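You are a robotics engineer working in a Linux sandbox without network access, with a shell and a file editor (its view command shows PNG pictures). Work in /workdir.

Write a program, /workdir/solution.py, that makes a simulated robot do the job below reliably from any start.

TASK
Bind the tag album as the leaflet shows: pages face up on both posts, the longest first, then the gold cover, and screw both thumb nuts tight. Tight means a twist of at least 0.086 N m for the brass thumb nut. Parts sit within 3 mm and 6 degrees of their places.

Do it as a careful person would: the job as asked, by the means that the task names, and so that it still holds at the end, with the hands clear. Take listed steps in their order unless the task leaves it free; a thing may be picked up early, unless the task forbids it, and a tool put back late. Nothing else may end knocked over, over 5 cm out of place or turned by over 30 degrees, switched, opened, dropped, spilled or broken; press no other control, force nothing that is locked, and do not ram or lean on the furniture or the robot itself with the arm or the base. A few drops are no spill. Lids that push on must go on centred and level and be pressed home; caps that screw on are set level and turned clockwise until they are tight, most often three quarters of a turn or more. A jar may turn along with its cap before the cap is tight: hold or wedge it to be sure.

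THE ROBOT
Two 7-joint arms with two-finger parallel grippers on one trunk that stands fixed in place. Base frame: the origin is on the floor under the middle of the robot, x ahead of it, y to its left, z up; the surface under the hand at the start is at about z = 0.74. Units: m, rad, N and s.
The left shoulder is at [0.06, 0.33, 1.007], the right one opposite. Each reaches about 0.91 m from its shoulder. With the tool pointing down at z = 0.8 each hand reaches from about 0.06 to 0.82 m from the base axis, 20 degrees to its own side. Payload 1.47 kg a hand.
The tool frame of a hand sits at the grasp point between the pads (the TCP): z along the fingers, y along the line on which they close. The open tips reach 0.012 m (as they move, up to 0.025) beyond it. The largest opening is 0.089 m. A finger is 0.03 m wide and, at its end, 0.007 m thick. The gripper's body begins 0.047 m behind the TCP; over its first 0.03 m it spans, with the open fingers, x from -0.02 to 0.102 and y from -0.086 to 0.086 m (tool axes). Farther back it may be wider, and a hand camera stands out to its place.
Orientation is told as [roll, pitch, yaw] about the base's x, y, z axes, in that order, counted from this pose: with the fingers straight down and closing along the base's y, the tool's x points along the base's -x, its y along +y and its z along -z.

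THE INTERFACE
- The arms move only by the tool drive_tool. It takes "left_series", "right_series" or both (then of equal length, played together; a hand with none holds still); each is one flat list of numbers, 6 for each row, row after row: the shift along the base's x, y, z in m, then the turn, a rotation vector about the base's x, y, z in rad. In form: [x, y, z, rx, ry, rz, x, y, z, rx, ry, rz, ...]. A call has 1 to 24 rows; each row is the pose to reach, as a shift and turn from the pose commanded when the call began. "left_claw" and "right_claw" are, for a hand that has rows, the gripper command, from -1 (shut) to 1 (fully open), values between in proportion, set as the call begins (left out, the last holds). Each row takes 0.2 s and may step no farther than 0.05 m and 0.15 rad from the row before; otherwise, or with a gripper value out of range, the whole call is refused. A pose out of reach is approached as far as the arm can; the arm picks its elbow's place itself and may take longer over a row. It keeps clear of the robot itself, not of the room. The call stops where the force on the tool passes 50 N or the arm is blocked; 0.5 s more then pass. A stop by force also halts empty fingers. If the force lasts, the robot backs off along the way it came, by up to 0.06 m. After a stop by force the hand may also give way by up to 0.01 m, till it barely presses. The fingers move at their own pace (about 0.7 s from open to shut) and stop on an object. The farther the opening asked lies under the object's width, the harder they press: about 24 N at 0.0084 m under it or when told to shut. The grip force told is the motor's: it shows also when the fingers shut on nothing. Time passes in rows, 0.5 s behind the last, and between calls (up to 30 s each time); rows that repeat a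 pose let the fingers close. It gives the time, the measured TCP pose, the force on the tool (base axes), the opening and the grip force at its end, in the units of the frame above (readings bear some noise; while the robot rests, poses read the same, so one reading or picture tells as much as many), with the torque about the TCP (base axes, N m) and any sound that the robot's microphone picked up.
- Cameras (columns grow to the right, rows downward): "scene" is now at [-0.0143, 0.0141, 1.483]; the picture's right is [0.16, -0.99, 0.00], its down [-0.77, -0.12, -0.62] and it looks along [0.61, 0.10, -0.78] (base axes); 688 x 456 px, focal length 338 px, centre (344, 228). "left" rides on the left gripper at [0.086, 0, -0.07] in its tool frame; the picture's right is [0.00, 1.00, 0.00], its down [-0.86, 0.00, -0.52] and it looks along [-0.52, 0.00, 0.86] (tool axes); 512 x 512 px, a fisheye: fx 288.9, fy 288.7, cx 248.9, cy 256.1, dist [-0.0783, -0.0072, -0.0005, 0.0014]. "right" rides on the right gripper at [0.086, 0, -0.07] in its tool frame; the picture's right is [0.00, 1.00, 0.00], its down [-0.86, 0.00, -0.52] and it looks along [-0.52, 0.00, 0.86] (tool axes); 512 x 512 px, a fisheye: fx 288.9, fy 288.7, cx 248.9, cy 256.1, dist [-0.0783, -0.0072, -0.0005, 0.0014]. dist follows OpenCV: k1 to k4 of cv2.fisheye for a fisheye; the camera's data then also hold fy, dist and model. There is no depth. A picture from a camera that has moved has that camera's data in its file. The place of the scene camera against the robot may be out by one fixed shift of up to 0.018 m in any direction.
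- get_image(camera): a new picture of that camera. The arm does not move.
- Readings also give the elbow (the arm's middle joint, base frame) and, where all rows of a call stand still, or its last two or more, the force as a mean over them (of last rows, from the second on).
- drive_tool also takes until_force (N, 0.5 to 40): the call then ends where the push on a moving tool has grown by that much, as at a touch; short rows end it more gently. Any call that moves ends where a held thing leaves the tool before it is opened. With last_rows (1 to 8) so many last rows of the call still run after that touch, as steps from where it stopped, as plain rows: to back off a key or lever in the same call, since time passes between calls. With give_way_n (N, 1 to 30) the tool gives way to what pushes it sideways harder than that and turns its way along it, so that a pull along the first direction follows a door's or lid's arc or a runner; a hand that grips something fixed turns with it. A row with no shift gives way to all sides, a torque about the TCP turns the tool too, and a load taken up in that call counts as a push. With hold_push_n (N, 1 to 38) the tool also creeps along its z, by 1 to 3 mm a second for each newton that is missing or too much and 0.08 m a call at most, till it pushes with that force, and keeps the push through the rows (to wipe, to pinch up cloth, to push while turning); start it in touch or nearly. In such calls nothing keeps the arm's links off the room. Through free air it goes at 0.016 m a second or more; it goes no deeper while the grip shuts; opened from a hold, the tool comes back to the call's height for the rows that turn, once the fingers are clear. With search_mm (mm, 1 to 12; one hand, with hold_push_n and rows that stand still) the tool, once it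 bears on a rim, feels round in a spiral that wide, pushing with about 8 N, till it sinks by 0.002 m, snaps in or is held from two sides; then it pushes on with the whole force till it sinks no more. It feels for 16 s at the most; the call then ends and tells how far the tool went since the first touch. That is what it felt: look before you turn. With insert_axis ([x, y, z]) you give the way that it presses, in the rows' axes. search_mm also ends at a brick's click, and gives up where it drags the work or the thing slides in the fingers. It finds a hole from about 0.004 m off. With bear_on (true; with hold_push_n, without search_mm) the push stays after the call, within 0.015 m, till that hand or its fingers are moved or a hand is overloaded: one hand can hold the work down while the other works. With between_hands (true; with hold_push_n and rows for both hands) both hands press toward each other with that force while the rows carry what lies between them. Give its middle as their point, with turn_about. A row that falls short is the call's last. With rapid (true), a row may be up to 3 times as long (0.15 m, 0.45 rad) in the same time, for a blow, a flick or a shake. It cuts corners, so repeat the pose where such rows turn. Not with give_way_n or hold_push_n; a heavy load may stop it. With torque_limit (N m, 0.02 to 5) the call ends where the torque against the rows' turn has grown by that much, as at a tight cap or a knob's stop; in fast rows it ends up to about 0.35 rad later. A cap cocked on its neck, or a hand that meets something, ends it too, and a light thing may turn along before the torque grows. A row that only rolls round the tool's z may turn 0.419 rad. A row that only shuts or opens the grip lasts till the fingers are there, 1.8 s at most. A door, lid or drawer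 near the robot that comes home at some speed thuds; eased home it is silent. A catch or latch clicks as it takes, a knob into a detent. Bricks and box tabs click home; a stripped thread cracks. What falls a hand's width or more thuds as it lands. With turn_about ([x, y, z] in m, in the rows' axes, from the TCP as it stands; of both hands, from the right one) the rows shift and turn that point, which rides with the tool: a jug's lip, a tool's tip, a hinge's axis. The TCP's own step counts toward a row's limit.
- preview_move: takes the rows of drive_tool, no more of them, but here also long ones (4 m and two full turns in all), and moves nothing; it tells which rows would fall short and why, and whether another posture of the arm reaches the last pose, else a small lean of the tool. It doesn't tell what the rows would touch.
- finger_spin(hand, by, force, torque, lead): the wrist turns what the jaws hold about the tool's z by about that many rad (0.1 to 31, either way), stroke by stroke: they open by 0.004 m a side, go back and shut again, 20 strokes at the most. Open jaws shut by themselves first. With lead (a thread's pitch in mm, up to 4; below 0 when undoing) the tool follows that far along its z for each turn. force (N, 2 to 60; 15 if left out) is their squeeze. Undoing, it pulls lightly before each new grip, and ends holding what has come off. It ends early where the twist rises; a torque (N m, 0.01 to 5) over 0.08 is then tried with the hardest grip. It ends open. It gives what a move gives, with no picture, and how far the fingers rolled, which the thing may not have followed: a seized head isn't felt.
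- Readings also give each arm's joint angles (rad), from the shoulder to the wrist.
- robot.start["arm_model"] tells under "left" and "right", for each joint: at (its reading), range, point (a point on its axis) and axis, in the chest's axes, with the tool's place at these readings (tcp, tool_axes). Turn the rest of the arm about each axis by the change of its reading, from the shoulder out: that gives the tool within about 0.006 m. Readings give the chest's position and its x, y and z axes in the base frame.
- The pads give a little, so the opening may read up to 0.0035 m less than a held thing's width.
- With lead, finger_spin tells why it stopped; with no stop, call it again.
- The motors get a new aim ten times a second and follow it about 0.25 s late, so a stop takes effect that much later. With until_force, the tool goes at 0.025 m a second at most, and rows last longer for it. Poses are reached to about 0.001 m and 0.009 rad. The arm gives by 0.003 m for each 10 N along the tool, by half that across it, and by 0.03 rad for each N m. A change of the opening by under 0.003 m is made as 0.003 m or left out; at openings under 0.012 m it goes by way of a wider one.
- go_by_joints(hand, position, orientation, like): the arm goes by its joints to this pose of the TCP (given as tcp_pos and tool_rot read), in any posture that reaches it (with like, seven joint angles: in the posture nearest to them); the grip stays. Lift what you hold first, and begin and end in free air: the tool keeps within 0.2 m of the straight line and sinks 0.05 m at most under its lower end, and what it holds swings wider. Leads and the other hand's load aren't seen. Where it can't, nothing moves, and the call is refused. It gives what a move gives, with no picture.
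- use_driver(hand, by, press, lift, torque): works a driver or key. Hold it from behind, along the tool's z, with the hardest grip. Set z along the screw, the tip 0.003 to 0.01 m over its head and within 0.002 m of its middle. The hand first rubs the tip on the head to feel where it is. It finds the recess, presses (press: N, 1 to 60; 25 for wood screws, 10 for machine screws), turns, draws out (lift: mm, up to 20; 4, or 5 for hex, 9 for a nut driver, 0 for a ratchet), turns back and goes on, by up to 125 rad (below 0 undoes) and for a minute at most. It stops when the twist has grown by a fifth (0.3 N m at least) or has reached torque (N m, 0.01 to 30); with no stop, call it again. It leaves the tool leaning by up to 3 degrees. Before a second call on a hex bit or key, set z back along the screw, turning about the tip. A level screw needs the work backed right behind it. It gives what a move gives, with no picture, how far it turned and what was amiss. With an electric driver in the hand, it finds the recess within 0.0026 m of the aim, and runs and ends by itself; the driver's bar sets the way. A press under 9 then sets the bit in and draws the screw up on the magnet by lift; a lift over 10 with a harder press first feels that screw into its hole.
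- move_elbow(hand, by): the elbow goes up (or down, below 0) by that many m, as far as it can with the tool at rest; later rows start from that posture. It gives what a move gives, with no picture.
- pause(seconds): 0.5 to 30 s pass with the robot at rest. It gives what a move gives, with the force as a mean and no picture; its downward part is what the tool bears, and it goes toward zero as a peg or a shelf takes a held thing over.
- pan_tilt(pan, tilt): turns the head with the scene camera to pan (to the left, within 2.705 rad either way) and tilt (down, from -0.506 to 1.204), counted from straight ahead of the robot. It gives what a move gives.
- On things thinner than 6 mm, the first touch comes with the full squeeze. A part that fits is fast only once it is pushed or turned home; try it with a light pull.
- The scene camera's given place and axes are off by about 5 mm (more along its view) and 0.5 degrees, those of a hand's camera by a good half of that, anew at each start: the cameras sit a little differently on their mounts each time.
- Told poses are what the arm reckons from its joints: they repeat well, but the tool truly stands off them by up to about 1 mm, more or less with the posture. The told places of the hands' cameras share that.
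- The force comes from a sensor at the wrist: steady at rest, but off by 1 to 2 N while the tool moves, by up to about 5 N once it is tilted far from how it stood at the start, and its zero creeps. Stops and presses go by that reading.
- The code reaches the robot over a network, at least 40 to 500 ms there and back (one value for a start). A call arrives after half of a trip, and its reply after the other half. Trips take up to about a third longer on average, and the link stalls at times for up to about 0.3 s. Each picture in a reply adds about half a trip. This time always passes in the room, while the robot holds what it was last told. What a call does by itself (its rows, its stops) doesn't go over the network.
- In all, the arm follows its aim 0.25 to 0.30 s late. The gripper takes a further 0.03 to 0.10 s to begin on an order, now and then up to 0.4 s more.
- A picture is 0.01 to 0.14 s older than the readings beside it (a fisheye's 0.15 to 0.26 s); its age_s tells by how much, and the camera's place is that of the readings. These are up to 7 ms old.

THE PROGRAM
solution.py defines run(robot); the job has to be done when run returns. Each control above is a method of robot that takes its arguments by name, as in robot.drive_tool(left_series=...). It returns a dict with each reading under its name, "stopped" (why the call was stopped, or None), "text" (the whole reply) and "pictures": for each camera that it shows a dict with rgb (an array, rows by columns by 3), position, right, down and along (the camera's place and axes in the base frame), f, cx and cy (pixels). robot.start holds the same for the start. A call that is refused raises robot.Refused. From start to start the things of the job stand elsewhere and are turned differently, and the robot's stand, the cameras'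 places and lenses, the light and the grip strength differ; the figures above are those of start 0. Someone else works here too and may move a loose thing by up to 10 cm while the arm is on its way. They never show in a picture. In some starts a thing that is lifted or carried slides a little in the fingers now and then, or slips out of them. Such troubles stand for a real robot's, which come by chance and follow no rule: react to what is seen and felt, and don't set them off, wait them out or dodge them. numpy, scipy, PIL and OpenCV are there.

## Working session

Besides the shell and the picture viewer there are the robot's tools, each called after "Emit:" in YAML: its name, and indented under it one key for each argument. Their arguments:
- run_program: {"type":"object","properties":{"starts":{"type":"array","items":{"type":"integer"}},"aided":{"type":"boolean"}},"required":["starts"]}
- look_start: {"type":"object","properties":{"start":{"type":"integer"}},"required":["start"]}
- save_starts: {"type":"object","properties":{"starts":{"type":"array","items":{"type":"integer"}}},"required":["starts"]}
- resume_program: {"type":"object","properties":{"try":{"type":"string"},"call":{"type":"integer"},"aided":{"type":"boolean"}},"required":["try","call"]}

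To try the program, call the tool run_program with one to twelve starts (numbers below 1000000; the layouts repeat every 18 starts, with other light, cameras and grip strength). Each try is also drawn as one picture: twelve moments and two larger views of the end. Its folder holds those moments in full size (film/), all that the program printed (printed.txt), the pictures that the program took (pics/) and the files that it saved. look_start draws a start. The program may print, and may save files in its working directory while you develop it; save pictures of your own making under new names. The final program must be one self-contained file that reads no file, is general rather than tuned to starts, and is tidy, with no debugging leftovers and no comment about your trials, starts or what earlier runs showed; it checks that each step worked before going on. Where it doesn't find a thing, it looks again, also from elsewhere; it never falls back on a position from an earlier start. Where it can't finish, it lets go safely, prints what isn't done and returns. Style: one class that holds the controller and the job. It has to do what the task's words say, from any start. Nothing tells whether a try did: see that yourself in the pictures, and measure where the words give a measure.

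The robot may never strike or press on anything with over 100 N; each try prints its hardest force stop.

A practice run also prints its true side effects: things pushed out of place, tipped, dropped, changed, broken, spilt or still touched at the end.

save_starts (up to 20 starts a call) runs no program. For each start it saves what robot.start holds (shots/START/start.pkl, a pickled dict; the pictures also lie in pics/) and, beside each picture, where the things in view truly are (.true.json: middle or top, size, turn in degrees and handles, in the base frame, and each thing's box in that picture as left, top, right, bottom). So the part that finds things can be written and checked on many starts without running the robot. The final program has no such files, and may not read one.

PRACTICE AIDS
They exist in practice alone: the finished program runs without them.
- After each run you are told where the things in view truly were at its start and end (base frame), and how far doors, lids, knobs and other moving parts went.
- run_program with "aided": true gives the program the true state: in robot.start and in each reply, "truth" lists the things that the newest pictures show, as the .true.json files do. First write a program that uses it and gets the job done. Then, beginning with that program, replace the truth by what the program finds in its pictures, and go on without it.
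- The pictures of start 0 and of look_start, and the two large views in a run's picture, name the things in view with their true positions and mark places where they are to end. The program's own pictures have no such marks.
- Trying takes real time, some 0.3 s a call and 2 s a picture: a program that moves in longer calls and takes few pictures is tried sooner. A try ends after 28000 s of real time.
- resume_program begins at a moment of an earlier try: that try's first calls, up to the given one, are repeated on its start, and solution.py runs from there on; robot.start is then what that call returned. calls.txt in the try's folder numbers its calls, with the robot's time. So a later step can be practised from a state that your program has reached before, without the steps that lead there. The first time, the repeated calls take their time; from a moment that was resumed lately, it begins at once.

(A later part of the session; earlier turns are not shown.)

```bash
cd /workdir && sed -n 371,720p solution.py
```

```text
    @staticmethod
    def from_posts(points):
        """How far these points of a leaf's frame lie from the middle of the nearer hole."""
        return np.hypot(points[..., 0], np.abs(points[..., 1]) - POST_SIDE)

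    def leaf_shape(self, leaf):
        """The outline in short pieces with their outward directions, and points of the face."""
        corners, rim, outward = self.corners(leaf), [], []
        for first, last in zip(corners, np.roll(corners, -1, axis=0)):
            along = (last - first) / norm(last - first)
            count = max(1, round(norm(last - first) / 0.012))
            rim.append(np.linspace(first + 0.002 * along, last - 0.002 * along, 10 * count))
            outward.append(np.tile((along[1], -along[0], 0), (10 * count, 1)))
        face = np.mgrid[-MARGIN:leaf.length:0.0013, -WIDTH:WIDTH:0.0013, 0:1].reshape(3, -1).T
        return Record(rim=np.vstack(rim).reshape(-1, 10, 3), outward=np.vstack(outward).reshape(-1, 10, 3),
                      face=face, depth=np.minimum(self.inset(leaf, face), self.from_posts(face) - 0.003))

    def find_edges(self, view, pose, shape, reach):
        """Where each piece of the outline truly lies, looking this far to either side of it."""
        rim, outward = carry(pose, shape.rim), shape.outward @ pose[:3, :3].T
        step = 0.4 * norm(rim - self.eye(view)[:3, 3], axis=2).mean() / view.lens["f"]
        count = int(reach / step) + 8
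        offsets = np.arange(-count, count + 1) * step
        rgb, clear = self.sample(view, rim[:, :, None] + offsets[:, None] * outward[:, :, None])
        face = carry(pose, shape.face[shape.depth > reach + 0.0005])
        face_rgb, face_clear = self.sample(view, face)
        face, face_tone = face[face_clear], self.tone(face_rgb[face_clear])
        seen = np.flatnonzero(clear[:, :, count - 7:count + 8].all(axis=(1, 2)) & (len(face) > 20))
        pieces, found = [], []
        for piece in seen:
            palette = face_tone[np.argsort(norm(face - rim[piece].mean(axis=0), axis=1))[:90]]
            gaps = ((self.tone(rgb[piece])[:, :, None] - palette) ** 2).sum(axis=3)
            known = np.exp(-np.partition(gaps, 1, axis=2)[:, :, 1] / 0.12 ** 2).mean(axis=0)
            usual = np.sort(np.exp(-gaps / 0.2 ** 2).mean(axis=2), axis=0)[-4:].mean(axis=0)
            belongs = (known + usual / max(usual.max(), 0.15)) / 2
            drop = ndimage.correlate1d(belongs, np.r_[np.ones(7), 0, -np.ones(7)] / 7, mode="nearest", origin=1)
            slope = self.contrast(ndimage.gaussian_filter1d(rgb[piece], 1.0, axis=1, order=1)).mean(axis=0)
            at = 5 + np.argmax((drop * slope)[5:-5])
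            if drop[at] < 0.2:
                continue
            at += np.argmax(slope[at - 3:at + 4]) - 3
            before, peak, after = slope[at - 1:at + 2]
            shift = np.clip((after - before) / max(2 * (2 * peak - before - after), 1e-6), -0.5, 0.5)
            pieces.append(piece)
            found.append(rim[piece] + (offsets[at] + shift * step) * outward[piece])
        pixels = self.project(view, np.reshape(found, (-1, *rim.shape[1:])))
        across = (pixels[:, -1] - pixels[:, 0])[:, ::-1] * (1, -1)
        return Record(view=view, rim=shape.rim[pieces], pixels=pixels, seen=len(seen),
                      across=across / norm(across, axis=1, keepdims=True))

    def misfit(self, edges, pose):
        """The distance in pixels of each found piece from the outline at this pose."""
        gaps = self.project(edges.view, carry(pose, edges.rim)) - edges.pixels
        return (gaps.mean(axis=1) * edges.across).sum(axis=1)

    def fit_leaf(self, view, leaf, guess, reach=0.005, rise=0.006, tilt=0.05):
        """The leaf's pose near this guess; rise and tilt tell how unsure its height and lean are."""
        shape, change = self.leaf_shape(leaf), np.zeros(6)
        middle = frame((leaf.length / 2 - MARGIN, 0, 0))
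        slack = np.array([0.01, 0.01, rise, tilt, tilt, 0.2])

        def moved(by):
            return guess @ middle @ frame(*(by * slack).reshape(2, 3)) @ inv(middle)

        for span, scale in ((reach, 2.0), (0.6 * reach, 1.0), (0.0015, 0.5)):
            edges = self.find_edges(view, moved(change), shape, span)
            if len(edges.rim) < 6:
                return None
            change = least_squares(lambda by: np.r_[self.soften(self.misfit(edges, moved(by)) / scale), by],
                                   change, max_nfev=25).x
        pose = moved(change)
        rgb, clear = self.sample(view, carry(pose, shape.face[shape.depth > 0.002]))
        good = np.abs(self.misfit(edges, pose)) < 1.0
        if clear.sum() < 50 or norm(self.tone(rgb[clear].mean(axis=0))[:2] - leaf.tint) > 1.2 * leaf.spread:
            return None
        return Record(pose=pose, edges=edges, support=good.sum(), quality=good.sum() / edges.seen,
                      spine=(good & (edges.rim[:, :, 0].max(axis=1) < 0.001 - MARGIN)).sum())

    @staticmethod
    def soften(errors):
        return np.sign(errors) * np.sqrt(np.log1p(errors ** 2))

    def spot_leaf(self, view, leaf):
        """The fits of all that looks like this leaf in the picture."""
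        guesses = []
        for height in (THICK, REST_TOP + THICK):
            ground = self.overhead(view, self.table[view.hand] + height)
            tint = self.tone(cv2.GaussianBlur(ground.rgb, (0, 0), 1.1))[..., :2]
            likeness = np.exp(-0.5 * (norm(tint - leaf.tint, axis=2) / leaf.spread) ** 2)
            likeness = np.where(ground.clear, likeness, 0.35).astype(np.float32)
            patch = np.mgrid[-30:31, -30:31, 0:1][[1, 0, 2], :, :, 0].transpose(1, 2, 0) * ground.cell
            to_holes = frame((MARGIN - leaf.length / 2, 0, 0))
            yaws, scores = np.arange(0, np.pi, np.pi / 36), []
            for yaw in yaws:
                inset = self.inset(leaf, carry(inv(frame(turn=(0, 0, yaw)) @ to_holes), patch))
                inside, around = inset > 0, (inset <= 0) & (inset > -0.009)
                scores.append(cv2.filter2D(likeness, -1, inside / inside.sum() - 0.8 * around / around.sum()))
            best = np.max(scores, axis=0)
            for row, column in np.argwhere((best == ndimage.maximum_filter(best, 15)) & (best > 0.3)):
                yaw = yaws[np.argmax([score[row, column] for score in scores])]
                guesses += [(best[row, column], frame(ground.points[row, column], (0, 0, yaw + flip)) @ to_holes)
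                            for flip in (0, np.pi)]
        fits = []
        for _, guess in sorted(guesses, key=lambda entry: -entry[0])[:8]:
            fit = self.fit_leaf(view, leaf, guess, 0.007, 0.01, 0.1)
            fit = fit and self.fit_leaf(view, leaf, fit.pose, 0.004)
            if fit and fit.quality > 0.7 and fit.support >= 12 and self.lies_low(view.hand, leaf, fit.pose):
                fit.score = fit.quality ** 2 * fit.support * (1 - norm(fit.pose[:2, 2]))
                fits.append(fit)
        return fits

    def track_leaf(self, view, leaf, guess, rise, tilt):
        """The leaf's pose if it lies near this guess with its square end in view."""
        for pitch, reach in product((0, -tilt / 2, tilt / 2), (0.004, 0.009)):
            fit = self.fit_leaf(view, leaf, guess @ frame(turn=(0, pitch, 0)), reach, rise, tilt)
            if fit and fit.quality > 0.75 and fit.spine >= 4:
                return fit.pose
        raise RuntimeError(f"the {leaf.name} is not where it was expected")

    def lies_low(self, hand, leaf, pose):
        heights = carry(pose, self.corners(leaf))[:, 2] - self.table[hand]
        return -0.015 < heights.min() < 0.035 and pose[2, 2] > 0.85

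    def fit_mount(self, hand, leaf, views):
        """Corrects the camera's place on the hand from several views of one leaf; gives the leaf's pose."""
        sightings = (self.spot_leaf(view, leaf) for view in views)
        fits = [max(found, key=lambda fit: fit.score) for found in sightings if found]
        require(len(fits) >= len(views) - 1, f"the {leaf.name} was lost from view")
        pose = fits[0].pose
        nominal = self.mount[hand]

        def errors(change):
            self.mount[hand] = nominal @ frame(change[:3] * 0.003, change[3:6] * 0.004)
            place = pose @ frame(change[6:9] * 0.01, change[9:12] * 0.05)
            wobble = change[12:].reshape(-1, 3) * 0.0002
            gaps = [self.misfit(fit.edges, frame(shift) @ place) for fit, shift in zip(fits, wobble)]
            return np.r_[np.arcsinh(np.concatenate(gaps) / 0.4), change]

        result = least_squares(errors, np.zeros(12 + 3 * len(fits)))
        if np.percentile(np.abs(errors(result.x)), 85) > 2:
            self.mount[hand] = nominal
            raise RuntimeError(f"the views of the {leaf.name} do not agree")
        return pose @ frame(result.x[6:9] * 0.01, result.x[9:12] * 0.05)

    # ---------------------------------------------------------------- round parts

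    @staticmethod
    def brassiness(rgb, backdrop=0.0):
        """About 1 on brass, lit or shaded, and 0 on the table, the patterned pages and a backdrop this brassy."""
        yellow, blue = rgb[..., :2].min(axis=-1), rgb[..., 2]
        return np.clip(((yellow - blue) / (0.7 * yellow + 5) - backdrop) / (1 - 0.95 * backdrop), 0, 1)

    def fit_round(self, view, pose, profile, span, posture=STANDING):
        """Shifts a brass part, given as (radius, height) rings, in the pose's plane onto its outline."""
        angles = np.linspace(0, 2 * np.pi, 48, endpoint=False)
        ring = np.column_stack([np.cos(angles), np.sin(angles)])
        body = carry(posture, [(*(radius * point), height) for point in ring for radius, height in profile])
        around, _ = self.sample(view, carry(pose, [(*(0.018 * point), NUT_HEIGHT / 2) for point in ring]))
        brass = self.brassiness(view.rgb, np.percentile(self.brassiness(around), 70))
        for reach in (span, span / 6):
            outline = body[np.argmax(self.project(view, carry(pose, body)) @ ring.T, axis=0)]
            shifts = np.mgrid[-1:1:17j, -1:1:17j, 0:1].reshape(3, -1).T * reach
            pixels = self.project(view, carry(pose, outline + shifts[:, None]))
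            steps = sum(cv2.remap(brass, (pixels - gap * ring).astype(np.float32), None, cv2.INTER_LINEAR)
                        * np.sign(gap) / 2 for gap in (-3, -1.2, 1.2, 3))
            best = np.argmax(steps.mean(axis=1))
            pose = pose @ frame(shifts[best])
        return Record(pose=pose, quality=np.mean(steps[best] > 0.2), score=steps[best].mean())

    def fit_nut(self, view, guess, posture=STANDING):
        return self.fit_round(view, guess, NUT_PROFILE, 0.008, posture)

    def hollowness(self, view, nut):
        """How far the light dips from the rim of a nut's top inward: little on its dome, much at its hole."""
        angles, radii = np.linspace(0, 2 * np.pi, 16, endpoint=False), np.linspace(0.0063, 0, 22)
        spokes = [[(r * np.cos(angle), r * np.sin(angle), NUT_HEIGHT) for r in radii] for angle in angles]
        light = self.sample(view, carry(nut, spokes))[0][..., 1] + 3
        return 1 - np.median((light / np.maximum.accumulate(light, axis=1)).min(axis=1))

    def examine_nut(self, view, guess):
        """The fit of a loose nut, with how it rests; the axis of a lying one runs along its pose's x."""
        fit = self.fit_nut(view, level(guess, 0))
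        fit.rests = "hole up" if self.hollowness(view, fit.pose) > 0.27 else "upright"
        # Standing in the trough of a page rest, it looks about as large as when it lies.
        in_trough = self.fit_nut(view, raised(fit.pose, REST_FLOOR))
        for yaw in np.arange(0, np.pi, 0.1) if fit.score > 0.22 else ():
            lying = self.fit_nut(view, level(fit.pose, yaw), LYING)
            if lying.score > fit.score:
                fit = Record(**vars(lying), rests="lying" if lying.score > in_trough.score + 0.02 else fit.rests)
        return fit

    def brass_blobs(self, view, height, backdrop):
        """The places on the level plane at this height where something like a nut stands out."""
        ground = self.overhead(view, height + NUT_HEIGHT / 2)
        brass = self.brassiness(ground.rgb, backdrop) * ground.clear
        blob = cv2.GaussianBlur(brass, (0, 0), 1.5) - cv2.GaussianBlur(brass, (0, 0), 5)
        peaks = (blob == ndimage.maximum_filter(blob, 7)) & (blob > 0.15)
        return [frame(point - (0, 0, NUT_HEIGHT / 2)) for point in ground.points[peaks]]

    def behind(self, view, nut):
        """What lies behind this nut, as the camera sees it: a post, the cover or the table."""
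        cover = self.album(view.hand, self.stack_height())
        eye, foot = carry(inv(cover), [self.eye(view)[:3, 3] - (0, 0, NUT_HEIGHT / 2), nut[:3, 3]])
        spot = foot + (eye - foot) * foot[2] / (foot[2] - eye[2])
        return "post" if self.from_posts(spot) < 0.019 else "cover" if self.inset(self.top, spot) > 0 else "table"

    def spot_nuts(self, view):
        """The fits of all loose nuts, beside the cover or on it; places that were searched in vain count less."""
        if self.top.name not in self.places:
            return []
        guesses = {"table": self.brass_blobs(view, self.table[view.hand], 0)}
        cover = self.album(view.hand, self.stack_height())
        rgb, clear = self.sample(view, carry(cover, self.leaf_shape(self.top).face))
        if clear.mean() > 0.85:
            guesses["cover"] = self.brass_blobs(view, cover[2, 3], np.percentile(self.brassiness(rgb[clear]), 80))
        fits = []
        for ground, quality, score in (("table", 0.85, 0.54), ("cover", 0.45, 0.32)):
            for guess in guesses.get(ground, ()):
                fit = self.behind(view, guess) == ground and self.examine_nut(view, guess)
                if fit and fit.quality > quality and fit.score > score and self.behind(view, fit.pose) == ground:
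                    fit.score -= sum(apart(fit.pose, place) < 0.01 for place in self.in_vain)
                    fits.append(fit)
        return fits

    # ---------------------------------------------------------------- finding things

    def note(self, thing, views, guess=None):
        """Remembers where these pictures show the thing best; tells whether they show it."""
        fits = [fit for view in views
                for fit in (self.spot_nuts(view) if thing is NUT else self.spot_leaf(view, thing))]
        expected = [fit for fit in fits if guess is not None and apart(fit.pose, guess) < 0.02 and thing is NUT]
        if fits:
            self.places[thing.name] = max(expected or fits, key=lambda fit: fit.score).pose
        return bool(fits)

    def search(self, *things):
        """Looks over the table, from more places if need be, for those things whose place is unknown."""
        missing = [thing for thing in things if thing.name not in self.places]
        for spots in SURVEYS:
            if missing:
                self.views = [self.look_down(*spot) for spot in spots]
                missing = [thing for thing in missing if not self.note(thing, self.views)]
        require(not missing, "not found: " + ", ".join(thing.name for thing in missing))

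    def look_down(self, hand, x, y):
        self.travel(hand, frame((x, y, self.table[hand] + SURVEY_HEIGHT), (0, 0, -np.pi / 2)) @ DOWN)
        return self.look(hand)

    def close_in(self, thing, planner):
        """Follows the thing until it is seen from its planned hover; gives the plan for taking it there."""
        for _ in range(5):
            self.unwind()
            self.search(self.top, thing)
            plan = planner()
            guess = self.places.pop(thing.name)
            self.travel(plan.hand, plan.hover, plan.opening)
            view = self.look(plan.hand)
            if not self.note(thing, [view], guess) or apart(self.places[thing.name], guess) > 0.015:
                self.in_vain.append(guess)
            elif self.fumbles >= 2:
                self.fumbles = 0
                self.drag_free(view, carry(self.places[thing.name], plan.middle))
            else:
                return planner(view)
        raise RuntimeError(f"the {thing.name} was not seen from close by")

    def bare(self, rgb):
        """Which of these colours are those of the bare table."""
        return (norm(self.tone(rgb)[..., :2], axis=-1) < 0.12) & (rgb[..., 1] > 35)

    def crowding(self, view, thing, plan):
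        """What share of the ground under the open fingers is not bare table."""
        feet = [(x * FINGER_HALF_WIDTH, side * (plan.opening / 2 + y), self.tip_depth(plan.opening))
                for x, y, side in product((-1, 0, 1), (0.002, 0.008, 0.014), (-1, 1))]
        rgb, clear = self.sample(view, carry(self.places[thing.name] @ plan.grip, feet))
        return np.mean(clear & ~self.bare(rgb))

    def drag_free(self, view, point):
        """Draws a thing away from its neighbours, with the shut fingers resting on this point of it."""
        hand, ground = view.hand, self.overhead(view, self.table[view.hand])
        around = (ground.points - point)[ground.clear & ~self.bare(ground.rgb)] * (1, 1, 0)
        away = -around[norm(around, axis=1) < 0.05].sum(axis=0)
        tool = frame(point, (0, 0, yaw_of(view.tool @ DOWN))) @ self.grip_at(0, 0.005)
        self.travel(hand, raised(tool, 0.025), 0)
        if self.lower(hand, tool):
            shifts = np.linspace(0, 0.022 * away / max(norm(away), 1e-9), 10)
            self.drive(hand, [frame(shift) @ self.aim[hand] for shift in shifts], hold_push_n=3)
            self.aim[hand] = self.tool(hand)

    def calibrate(self, hand, attempt):
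        """Measures the place of the hand's camera and the table's height on a page nearby."""
        self.search(*LEAVES)
        leaf = sorted(LEAVES[1:], key=lambda page: norm(self.places[page.name][:3, 3] - SHOULDER[hand]))[attempt % 2]
        pose, views = level(self.places.pop(leaf.name)), []
        middle = pose @ frame((leaf.length / 2 - MARGIN, 0, 0))
        for yaw, roll, lean in ((0, 0, 0), (-1.3, -0.35, 0), (-2.6, 0, 0), (-1.3, 0, 0.4), (0, 0, -0.35), (0, 0, 0.4)):
            aimed = middle @ frame(turn=(roll, lean, 0)) @ frame(turn=(0, 0, yaw)) @ DOWN
            self.travel(hand, aimed @ frame((-0.05, 0, -0.08)))
            views.append(self.look(hand))
        pose = self.places[leaf.name] = self.fit_mount(hand, leaf, views)
        underside = carry(pose, (leaf.length / 2 - MARGIN, 0, -THICK))[2]
        self.table[hand] = min(underside, underside - REST_TOP, key=lambda top: abs(top - self.table[hand]))

    # ---------------------------------------------------------------- pages

    def album(self, hand, height):
        """The level frame between the posts at this height over the table."""
        pose = level(self.places[self.top.name])
        return raised(pose, self.table[hand] + height - pose[2, 3])

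    def stack_height(self):
        return THICK * (LEAVES.index(self.top) + 1)

    def lookout(self, hand, grip):
        """The tool's pose with the carried leaf short of the posts and, if upright, the camera over them."""
        short = 0.03 if abs(grip[0, 2]) > 0.05 else max(0.03, CAMERA_MOUNT[0, 3] - grip[0, 3])
        return self.album(hand, POST_TOP + THICK + 0.008) @ frame((short, 0, 0)) @ grip

    def find_posts(self, view):
        """The level frame between the posts' tips."""
        guess = self.album(view.hand, self.stack_height())
        del self.places[self.top.name]
        try:
            face = level(self.track_leaf(view, self.top, guess, 0.002, 0.004))
        except RuntimeError:
            require(self.note(self.top, [view]), "the album is not where it was")
            guess = self.album(view.hand, self.stack_height())
            face = level(self.track_leaf(view, self.top, guess, 0.002, 0.004))
        self.places[self.top.name] = face
        free = POST_TOP - self.stack_height()
        if self.top in (LEAVES[0], LEAVES[-1]):
            return raised(face, free)
        # A page has play on the posts, but brass stands out against it.
        profile = ((0.0026, 0.002), (0.0026, free - 0.002), (0.0017, free))
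        first, second = (self.fit_round(view, face @ frame((0, side * POST_SIDE, 0)), profile, 0.0012).pose[:3, 3]
                         for side in (-1, 1))
        x, y, _ = second - first
        return raised(frame((first + second) / 2, (0, 0, np.arctan2(-x, y))), free)

    def plan_leaf(self, leaf, view=None):
        """A hand and its grip (the tool in the leaf's frame) that serve for both taking and threading."""
        pose, middle = self.places[leaf.name], np.array([leaf.length / 2 - MARGIN, 0, 0])
        for hand in [view.hand] if view else self.nearest_first(pose @ frame(middle)):
            on_rest = (abs(carry(pose, middle)[2] - self.table[hand] - REST_TOP - THICK) < 0.004
                       and norm(pose[:2, 2]) < 0.1 and apart(pose, self.places[self.top.name]) > 0.07)
            depth, shifts = (0.004, [0]) if on_rest else (0.0008, [0, -0.012, 0.012, -0.024])
            plans = []
            for lean, shift in product((0, -0.1, 0.1, -0.2, 0.2, -0.3, 0.3), shifts):
                grip = frame(middle + (shift, 0, 0)) @ self.grip_at(WIDTH, THICK + depth, lean)
```

```bash
cd /workdir && sed -n 721,1065p solution.py
```

```text
                hover = raised(level(pose @ frame(middle)) @ frame(-middle) @ grip, 0.045)
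                tools = hover, self.lookout(hand, grip), self.album(hand, POST_TOP) @ grip
                if all(self.reaches(hand, tool) for tool in tools):
                    plans.append(Record(hand=hand, grip=grip, hover=hover, middle=middle, lean=lean,
                                        width=WIDTH, opening=WIDTH + 0.009))
            if plans:
                return min(plans, key=lambda plan: (abs(plan.lean), view and self.crowding(view, leaf, plan)))
        del self.places[leaf.name]
        raise RuntimeError(f"no hand reaches both the {leaf.name} and the album")

    def take(self, thing, plan):
        """Grasps the thing as planned; a nut also from as high as the rails of a page rest."""
        pose = self.places.pop(thing.name) @ frame(plan.middle)
        target = (level(pose) if norm(pose[:2, 2]) < 0.035 else pose) @ inv(frame(plan.middle)) @ plan.grip
        self.fumbles += 1
        self.travel(plan.hand, raised(target, 0.018))
        self.lower(plan.hand, target, 0.003)
        short = self.tool(plan.hand)[2, 3] - target[2, 3]
        require(short < (0.0145 if thing is NUT else 0.004), f"the fingers did not get down to the {thing.name}")
        openings = [0] if thing is NUT and short < 0.004 else plan.width + CLOSING_STEPS
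        self.grasp(plan.hand, (2 * NUT_RADIUS, NUT_HEIGHT) if thing is NUT else (WIDTH,), openings)
        self.fumbles = 0

    def held_leaf(self, hand, leaf, grip):
        """A picture with the held leaf masked out, and the leaf's pose in it."""
        require(self.holding(), f"the {leaf.name} slipped out")
        view = self.look(hand)
        pose = self.track_leaf(view, leaf, view.tool @ inv(grip), 0.004, 0.08)
        self.hide(view, carry(pose, np.vstack([self.corners(leaf) - (0.001, 0, z) for z in (0, THICK)])))
        return view, pose

    def thread(self, hand, leaf, grip):
        """Lowers the held leaf until the posts are in its holes; gives the frame between their tips."""
        self.travel(hand, self.lookout(hand, grip))
        for _ in range(5):
            view, pose = self.held_leaf(hand, leaf, grip)
            grip, tips = inv(pose) @ view.tool, self.find_posts(view)
            finger_ends = [(x, 0, self.tip_depth(WIDTH)) for x in (-FINGER_HALF_WIDTH, FINGER_HALF_WIDTH)]
            depth = max(THICK, -carry(grip, finger_ends)[:, 2].min())
            above = raised(tips, THICK + 0.004) @ grip
            self.move(hand, raised(above, 0.003), above, step=0.015)
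            self.lower(hand, raised(tips, self.stack_height() - POST_TOP + depth + 0.0003) @ grip)
            view, pose = self.held_leaf(hand, leaf, grip)
            if pose[2, 3] - THICK < tips[2, 3] - 0.0015 and apart(pose, tips) < 0.003:
                return tips
            grip = inv(pose) @ view.tool
            self.move(hand, raised(tips, THICK + 0.008) @ grip, self.lookout(hand, grip), step=0.008)
        raise RuntimeError(f"the {leaf.name} did not go onto the posts")

    def is_bound(self, hand, leaf):
        """Whether the leaf, as last seen by this hand, lies flat and square on the stack."""
        gap = inv(self.album(hand, self.stack_height() + THICK)) @ self.places[leaf.name]
        turn = turn_of(gap)
        return norm(gap[:2, 3]) < 0.005 and abs(gap[2, 3]) < 0.0025 and norm(turn[:2]) < 0.04 and abs(turn[2]) < 0.1

    def bind(self, leaf, _attempt):
        plan = self.close_in(leaf, partial(self.plan_leaf, leaf))
        if not self.is_bound(plan.hand, leaf):
            self.take(leaf, plan)
            tips = self.thread(plan.hand, leaf, plan.grip)
            self.release()
            seat = raised(tips, self.stack_height() + THICK - POST_TOP)
            self.places[leaf.name] = self.track_leaf(self.look(plan.hand), leaf, seat, 0.004, 0.05)
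            require(self.is_bound(plan.hand, leaf), f"the {leaf.name} does not lie flat on the stack")
        self.top = leaf

    # ---------------------------------------------------------------- thumb nuts

    def nut_grip(self, lean=0.0, offset=0.0):
        """The tool in the nut's frame; the more it leans, the nearer its fingers' lower corners are to the axis."""
        point = frame((offset * (1 - abs(lean)) - 0.018 * lean, 0, NUT_HEIGHT / 2))
        return point @ self.grip_at(2 * NUT_RADIUS, 0.0055 if lean else 0.004, lean)

    def hover_over(self, hand, nut):
        """A pose within reach that has the hand's camera nearly straight over the nut, or None."""
        stances = [level(nut, yaw) @ frame((0, 0, 0.148)) for yaw in YAWS]
        stances += [level(nut, self.neutral_yaw(hand, nut)) @ frame((short, 0, 0.154), (0, 0.3, 0))
                    for short in (0, 0.03, 0.06, 0.09)]
        tools = (stance @ DOWN @ frame((-0.06, 0, 0.07)) for stance in stances)
        return next((tool for tool in tools if self.reaches(hand, tool)), None)

    def nut_plans(self, hand, nut, rests, lean):
        """The ways to take the nut, the most useful first: to screw it on, to tip it, or just to shift it."""
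        def spin(turn):
            return self.spin(hand, nut @ frame(turn=(0, 0, turn)) @ DOWN)

        turns, offsets, best_use = YAWS, (0, -OFF_CENTRE, OFF_CENTRE), "screw"
        if rests != "upright":
            # Always tipped the same way round, it stands upright after three times at the most.
            turns = sorted((0, np.pi) if rests == "lying" else YAWS, key=lambda turn: abs(spin(turn - TIP_SPIN)))
            offsets, best_use = offsets[1:], "tip"
        if lean > 0:
            # So far out a nut is beside the leaflets, and the hand comes from its own side.
            turns = sorted(turns, key=lambda turn: abs(spin(turn) + 0.5 * SIDE[hand]))
        for width, across in [(2 * NUT_RADIUS, 0)] + [(NUT_HEIGHT, np.pi / 2)] * (rests == "lying"):
            for offset, turn in product(offsets, turns):
                grip = frame(turn=(0, 0, turn + across)) @ self.nut_grip(lean, offset)
                use = "shift" if hand == "right" or lean or across or offset != offsets[0] else best_use
                if all(self.reaches(hand, raised(nut @ grip, height)) for height in (0, 0.05)):
                    yield Record(hand=hand, grip=grip, use=use, width=width, opening=width + 0.012)

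    def awkwardness(self, view, plan):
        """Ranks grips on a nut by their crowding; fingers that both stay high hold a lying one only by its ends."""
        crowding = self.crowding(view, NUT, plan)
        return (0, crowding) if crowding <= 0.5 else (1, plan.width)

    def plan_nut(self, view=None):
        """A hand and its grip on the nut: upright with the left hand if it can be, fingers on bare table."""
        seen = self.examine_nut(view, self.places[NUT.name]) if view else None
        nut = self.places[NUT.name] = seen.pose if view else level(self.places[NUT.name], 0)
        for lean in (0, -0.15, -0.3, -0.4, 1.0):
            for hand in [view.hand] if view else self.nearest_first(nut) if lean else HANDS:
                plans = list(self.nut_plans(hand, nut, seen.rests if view else "upright", lean))
                hover = self.hover_over(hand, nut)
                if plans and hover is not None:
                    plan = min(plans, key=partial(self.awkwardness, view)) if view else plans[0]
                    return Record(**vars(plan), hover=hover, middle=(0, 0, NUT_HEIGHT))
        self.in_vain.append(self.places.pop(NUT.name))
        raise RuntimeError("no hand reaches the thumb nut")

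    def handy_spot(self, plan):
        """A free place near the album where the left hand can take the nut, and the tool's pose to leave it there."""
        points, clearance = [], 0.06 if plan.use == "tip" else 0.04
        for view in self.views:
            ground = self.overhead(view, self.table[plan.hand])
            room = ndimage.distance_transform_edt(np.pad(ground.clear & self.bare(ground.rgb), 1))[1:-1, 1:-1]
            points += list(ground.points[::3, ::3][room[::3, ::3] * ground.cell > clearance])
        album = self.album(plan.hand, 0)[:3, 3]
        for spot in map(frame, sorted(points, key=lambda point: norm(point - album) + 0.5 * point[0])):
            homes = [level(spot, yaw - yaw_of(plan.grip @ DOWN)) @ plan.grip for yaw in YAWS]
            if plan.use == "tip":
                homes = [level(spot, self.neutral_yaw("left", spot) + TIP_SPIN) @ frame((0, 0, 0.001))
                         @ self.on_corner(plan.width, TIP_LEAN)]
            homes = [home for home in homes if self.reaches(plan.hand, raised(home, 0.05))]
            if homes and self.reaches("left", level(spot, YAWS[0]) @ frame((0.06, 0, 0.08)) @ DOWN):
                return spot, min(homes, key=lambda home: norm(turn_of(inv(home) @ self.aim[plan.hand])))
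        raise RuntimeError("there is no free place for the thumb nut")

    def fetch_nut(self):
        """Gets a nut upright into the left hand, shifting it or tipping it by quarter turns first if need be."""
        for _ in range(8):
            plan = self.close_in(NUT, self.plan_nut)
            nut = self.places[NUT.name]
            self.take(NUT, plan)
            tool = self.tool(plan.hand)
            if self.load.width != plan.width or (tool @ inv(plan.grip))[2, 3] > self.table[plan.hand] + 0.004:
                plan.use = "shift"
            if plan.use == "screw" and self.hollowness(self.look(plan.hand), nut) > 0.45:
                plan.use = "tip"
            if plan.use == "screw":
                grip = inv(level(nut, yaw_of(tool @ DOWN))) @ tool
                return frame((grip[0, 3], 0, grip[2, 3])) @ DOWN
            spot, self.load.home = self.handy_spot(plan)
            self.put_down()
            self.places[NUT.name] = spot
        raise RuntimeError("the thumb nut did not come to stand within reach")

    def look_at_posts(self, grip, opening=None):
        self.travel("left", self.album("left", POST_TOP + 0.02) @ frame((0.035, -0.05, 0)) @ grip, opening)
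        return self.look("left")

    def retake_nut(self, side):
        """Feels for a nut that was left on this post and takes hold of it; tells whether there is one."""
        self.search(self.top)
        grip = self.nut_grip()
        tip = self.find_posts(self.look_at_posts(grip, 2 * NUT_RADIUS + 0.008)) @ frame((0, side * POST_SIDE, 0))
        _, home = self.handy_spot(Record(hand="left", grip=grip, use="shift"))
        self.move("left", raised(tip, 0.02) @ grip, step=0.015)
        self.lower("left", raised(tip, -0.002) @ grip, 0.003)
        try:
            self.grasp("left", (2 * NUT_RADIUS, NUT_HEIGHT), [0])
        except RuntimeError:
            self.release()
            return False
        self.load.home = home
        return True

    def set_nut(self, side, grip):
        """Sets the held nut on a post's tip; gives the grip as last seen."""
        view = self.look_at_posts(grip)
        require(self.holding(), "the thumb nut slipped out")
        guess = view.tool @ inv(grip)
        nut = max((self.fit_nut(view, raised(guess, -slide)) for slide in np.arange(0, 0.009, 0.001)),
                  key=lambda fit: fit.score - 20 * apart(fit.pose, guess))
        grip = inv(nut.pose) @ view.tool
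        tip = self.find_posts(view) @ frame((0, side * POST_SIDE, 0))
        self.move("left", raised(tip, 0.02) @ grip, raised(tip, 0.003) @ grip, step=0.015)
        # The first touch may only be the rim of the nut's hole on the post's taper.
        for depth in (0.005, 0.007):
            self.lower("left", raised(tip, -depth) @ grip, 0.0006)
        return grip

    def is_caught(self):
        """Whether a post keeps the held nut from following a light push to and fro."""
        rest, pushes = self.aim["left"], []
        for shift in (-0.0015, 0.0015, 0):
            self.drive("left", [rest @ frame((shift, 0, 0))] * 4)
            pushes.append(rest[:3, 0] @ self.force("left"))
        return pushes[0] - pushes[1] > 1.5

    def hold_album(self):
        """Presses the album's pointed end to the table with the right hand; gives the force reading to keep."""
        opening = 0.018
        point = self.album("right", 2 * THICK) @ frame((LEAVES[1].length - MARGIN - 0.006, 0, 0))
        tool = point @ self.on_corner(opening, HOLD_LEAN)
        self.travel("right", raised(tool, 0.012), opening, alone=False)
        press = self.force("right") + (0, 0, 11)
        require(self.lower("right", raised(tool, -0.006)), "the right hand did not meet the album")
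        self.keep_pressing(press)
        return press

    def keep_pressing(self, press):
        """Trims the right hand until it presses straight down, so that the album does not creep."""
        for _ in range(8):
            excess = self.force("right") - press
            if norm(excess) > 1.5:
                self.drive("right", [frame(GIVE * excess) @ self.aim["right"]] * 2)

    def square_up(self):
        """Pinches the long leaves by their sides with the right hand; tells whether they came to lie flush."""
        tool = self.album("right", -0.0012) @ frame((PINCH_AT, 0, 0)) @ self.on_corner(WIDTH, HOLD_LEAN)
        clear = raised(self.aim["right"], 0.012)
        self.move("right", clear)
        self.set_fingers("right", WIDTH + 0.028)
        self.lower("right", tool, 0.003)
        for opening in WIDTH + CLOSING_STEPS[:3]:
            self.set_fingers("right", opening)
        flush = self.state["right_width"] < WIDTH + 0.002 and self.tool("right")[2, 3] < tool[2, 3] + 0.003
        self.set_fingers("right", WIDTH + 0.014)
        self.move("right", clear, step=0.015)
        return flush

    def swing(self, nut, grip, angle, lead=0.0, **options):
        """Turns the left hand about the nut's axis; gives the angle that it made."""
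        angles = np.linspace(0.12 * np.sign(angle), angle, int(abs(angle) / 0.35) + 2)
        poses = [nut @ frame((0, 0, lead * turn / (2 * np.pi)), (0, 0, turn)) @ grip for turn in angles]
        self.drive("left", poses, **options)
        return angle / 2 + wrap(yaw_of(self.tool("left") @ inv(grip)) - yaw_of(nut) - angle / 2)

    def regrip(self, nut):
        """Takes the nut anew at the start of a stroke, centred by how the strain fell when the fingers opened."""
        strain = self.force("left")
        self.set_fingers("left", 2 * NUT_RADIUS + 0.006)
        nut.axis[:2, 3] += GIVE * (strain - self.force("left"))[:2]
        to_go = NUT_LEAD * max(0.0, NUT_TURN - self.turned) / (2 * np.pi)
        nut.axis[2, 3] = self.table["left"] + self.stack_height() + to_go
        nut.grip = self.nut_grip()
        nut.angle += self.swing(nut.axis @ frame(turn=(0, 0, nut.angle)), nut.grip, nut.stroke_start - nut.angle)
        nut.idle_twist = self.state["left_wrist_torque"][2]
        self.set_fingers("left", 0)
        require(self.holding(), "the thumb nut fell off its post")

    def stroke(self, nut, press):
        """Turns the nut through one stroke and takes it anew; tells whether it resisted."""
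        self.keep_pressing(press)
        turn = self.swing(nut.axis @ frame(turn=(0, 0, nut.angle)), nut.grip, STROKE_END - nut.angle, NUT_LEAD,
                          torque_limit=NUT_TORQUE)
        nut.angle, self.turned = nut.angle + turn, self.turned - turn
        resists = "torque" in (self.state["stopped"] or "")
        self.regrip(nut)
        return resists

    def run_down(self, nut, press):
        """Turns the nut by strokes until it resists near the end of its thread."""
        for _ in range(40):
            resists = self.stroke(nut, press)
            if self.turned > (0.75 if resists else 1.15) * NUT_TURN:
                break

    def tighten(self, nut, press):
        """Turns on in small steps until the fingers slip on the nut; gives the greatest twist measured."""
        self.keep_pressing(press)
        twists = []
        for _ in range(9):
            nut.angle -= 0.1
            self.drive("left", [nut.axis @ frame(turn=(0, 0, nut.angle)) @ nut.grip])
            twists.append(self.state["left_wrist_torque"][2] - nut.idle_twist)
        return max(twists)

    def fasten(self, side, attempt):
        if attempt and self.retake_nut(side):
            grip = self.nut_grip()
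        else:
            self.turned = 0.0
            grip = self.set_nut(side, self.fetch_nut())
        # A nut that may be on its thread must not be lifted: the album would come with it.
        home, self.load.home = self.load.home, None
        press = self.hold_album()
        if not (self.is_caught() or self.is_caught()):
            self.load.home = home
            raise RuntimeError("the thumb nut missed its post")
        nut = Record(axis=level(self.tool("left") @ inv(grip)), grip=grip, stroke_start=STROKE_START[side],
                     angle=0.0, idle_twist=0.0)
        if side > 0:
            # The leaves can swing on the posts until the first nut clamps them.
            self.stroke(nut, press)
            if not (self.square_up() or self.square_up()):
                print("Not done: the leaves were not felt to lie flush.")
            press = self.hold_album()
        for _ in range(4):
            self.run_down(nut, press)
            twist = self.tighten(nut, press)
            if twist > NUT_TORQUE and self.turned > 0.75 * NUT_TURN:
                print(f"A thumb nut is tight, at {twist:.2f} N m.")
                return
        print("Not done: a thumb nut is on its post, but was not felt to be tight.")

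    # ---------------------------------------------------------------- the job

    def get_ready(self, attempt):
        for hand in HANDS if attempt % 2 else reversed(HANDS):
            self.take_posture(hand)

    def stand_clear(self, attempt):
        for hand in reversed(HANDS) if attempt % 2 else HANDS:
            self.park(hand)

    def persist(self, step):
        """Tries a step, with empty hands, until it works; tells whether it did."""
        for attempt in range(ATTEMPTS):
            try:
                if self.load:
                    self.put_down()
                step(attempt)
                return True
            except (RuntimeError, ValueError, LookupError, cv2.error, self.robot.Refused) as trouble:
                print(f"Setback: {trouble}.")
        return False

    def run(self):
        steps = [("getting ready", self.get_ready)]
        steps += [(f"measuring the {hand} camera", partial(self.calibrate, hand)) for hand in HANDS]
        steps += [(f"binding the {leaf.name}", partial(self.bind, leaf)) for leaf in LEAVES[1:]]
        steps += [(f"screwing on the {name} thumb nut", partial(self.fasten, side))
                  for name, side in (("first", 1), ("second", -1))]
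        while steps and self.persist(steps[0][1]):
            steps.pop(0)
        if steps:
            print("Not done: " + ", ".join(name for name, _ in steps) + ".")
        if not self.persist(self.stand_clear):
            print("Not done: taking the hands clear.")


def run(robot):
    AlbumBinder(robot).run()
```

```bash
cd /workdir && cat runs/057_start188/printed.txt | head -40; grep -n -i "miss\|nut" runs/057_start188/trace.txt | head -50
```

```text
Setback: the grasp missed.
Setback: INJECTED: let go on post 1.
Setback: INJECTED: broke off at 25.9 rad.
A thumb nut is tight, at 0.17 N m.
Setback: INJECTED: retry with a bare post.
Setback: INJECTED: let go on post -1.
Setback: the grasp missed.
Setback: the grasp missed.
A thumb nut is tight, at 0.16 N m.
51: 318.6 #41 note thumb nut (array([ 0.5209, -0.0116,  0.7402]), array([0., 0.]))
52: 326.7 #42 note thumb nut (array([ 0.5209, -0.0118,  0.7395]), array([0., 0.]))
53: 326.7 take thumb nut left screw x0.000 lean 0.00
54: 333.6 #42 SETBACK the grasp missed
55: 366.5 #46 note thumb nut (array([ 0.5758, -0.0542,  0.7402]), array([0., 0.]))
56: 375.4 #47 note thumb nut (array([ 0.5754, -0.0541,  0.7395]), array([0., 0.]))
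57: 375.4 take thumb nut left screw x0.000 lean 0.00
59: 386.9 nut carried q1.00 s0.62 [ 1.66  0.   -2.  ] mm [-0.  0. -0.] deg | F[0.7, -0.5, 0.0] Tz-0.01 w0.0175 g28 
62: 394.9 nut set [ 0.52 -0.16 -2.77] mm [ 0. -0.  0.] deg | F[0.7, -0.7, 0.8] Tz-0.01 w0.0175 g28 stopped in row 5 (left hand): the force on the tool changed 
95: 672.4 #55 note thumb nut (array([0.7151, 0.0133, 0.7395]), array([0., 0.]))
96: 679.6 #56 note thumb nut (array([0.7144, 0.0131, 0.7395]), array([0., 0.]))
97: 679.6 take thumb nut left shift x0.000 lean 0.15
99: 698.9 #57 note thumb nut (array([0.5385, 0.0743, 0.7395]), array([0., 0.]))
100: 698.9 take thumb nut left screw x0.000 lean 0.00
102: 709.4 nut carried q1.00 s0.59 [ 0.83 -0.   -1.  ] mm [-0. -0. -0.] deg | F[0.6, -0.6, -0.3] Tz-0.01 w0.0175 g28 
105: 716.1 nut set [-0.03  0.19 -0.32] mm [ 0.   0.1 -0.2] deg | F[0.8, -0.8, 0.9] Tz-0.01 w0.0175 g29 stopped in row 5 (left hand): the force on the tool changed 
107: 749.6 #63 note thumb nut (array([0.5563, 0.1273, 0.7395]), array([0., 0.]))
108: 756.2 #64 note thumb nut (array([0.5563, 0.127 , 0.7395]), array([17.2,  0. ]))
109: 756.2 take thumb nut left shift x0.006 lean 0.00
111: 769.5 #64 SETBACK the grasp missed
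113: 807.3 #68 note thumb nut (array([0.5562, 0.1272, 0.7395]), array([0., 0.]))
114: 814.3 #69 note thumb nut (array([0.5566, 0.1267, 0.7395]), array([114.6,   0. ]))
115: 814.3 take thumb nut left tip x0.006 lean 0.00
117: 826.7 #69 SETBACK the grasp missed
118: 863.4 #73 note thumb nut (array([0.5557, 0.1269, 0.7395]), array([0., 0.]))
119: 870.2 #74 note thumb nut (array([0.5565, 0.1267, 0.7395]), array([114.6,   0. ]))
122: 881.6 #75 note thumb nut (array([0.5561, 0.1112, 0.7395]), array([114.6,   0. ]))
123: 885.0 #76 note thumb nut (array([0.5562, 0.1107, 0.7395]), array([114.6,   0. ]))
124: 885.0 take thumb nut left tip x0.006 lean 0.00
126: 912.5 #77 note thumb nut (array([0.5127, 0.0581, 0.7395]), array([0., 0.]))
127: 912.5 take thumb nut left screw x0.000 lean 0.00
129: 922.8 nut carried q1.00 s0.62 [ 1.    0.16 -1.  ] mm [-0.  0.  0.] deg | F[0.9, -0.7, 0.0] Tz-0.02 w0.0175 g28 
132: 930.2 nut set [ 0.6  -0.1  -2.53] mm [0.1 0.  0. ] deg | F[1.1, -0.7, 0.6] Tz-0.02 w0.0175 g28 stopped in row 5 (left hand): the force on the tool changed 
```

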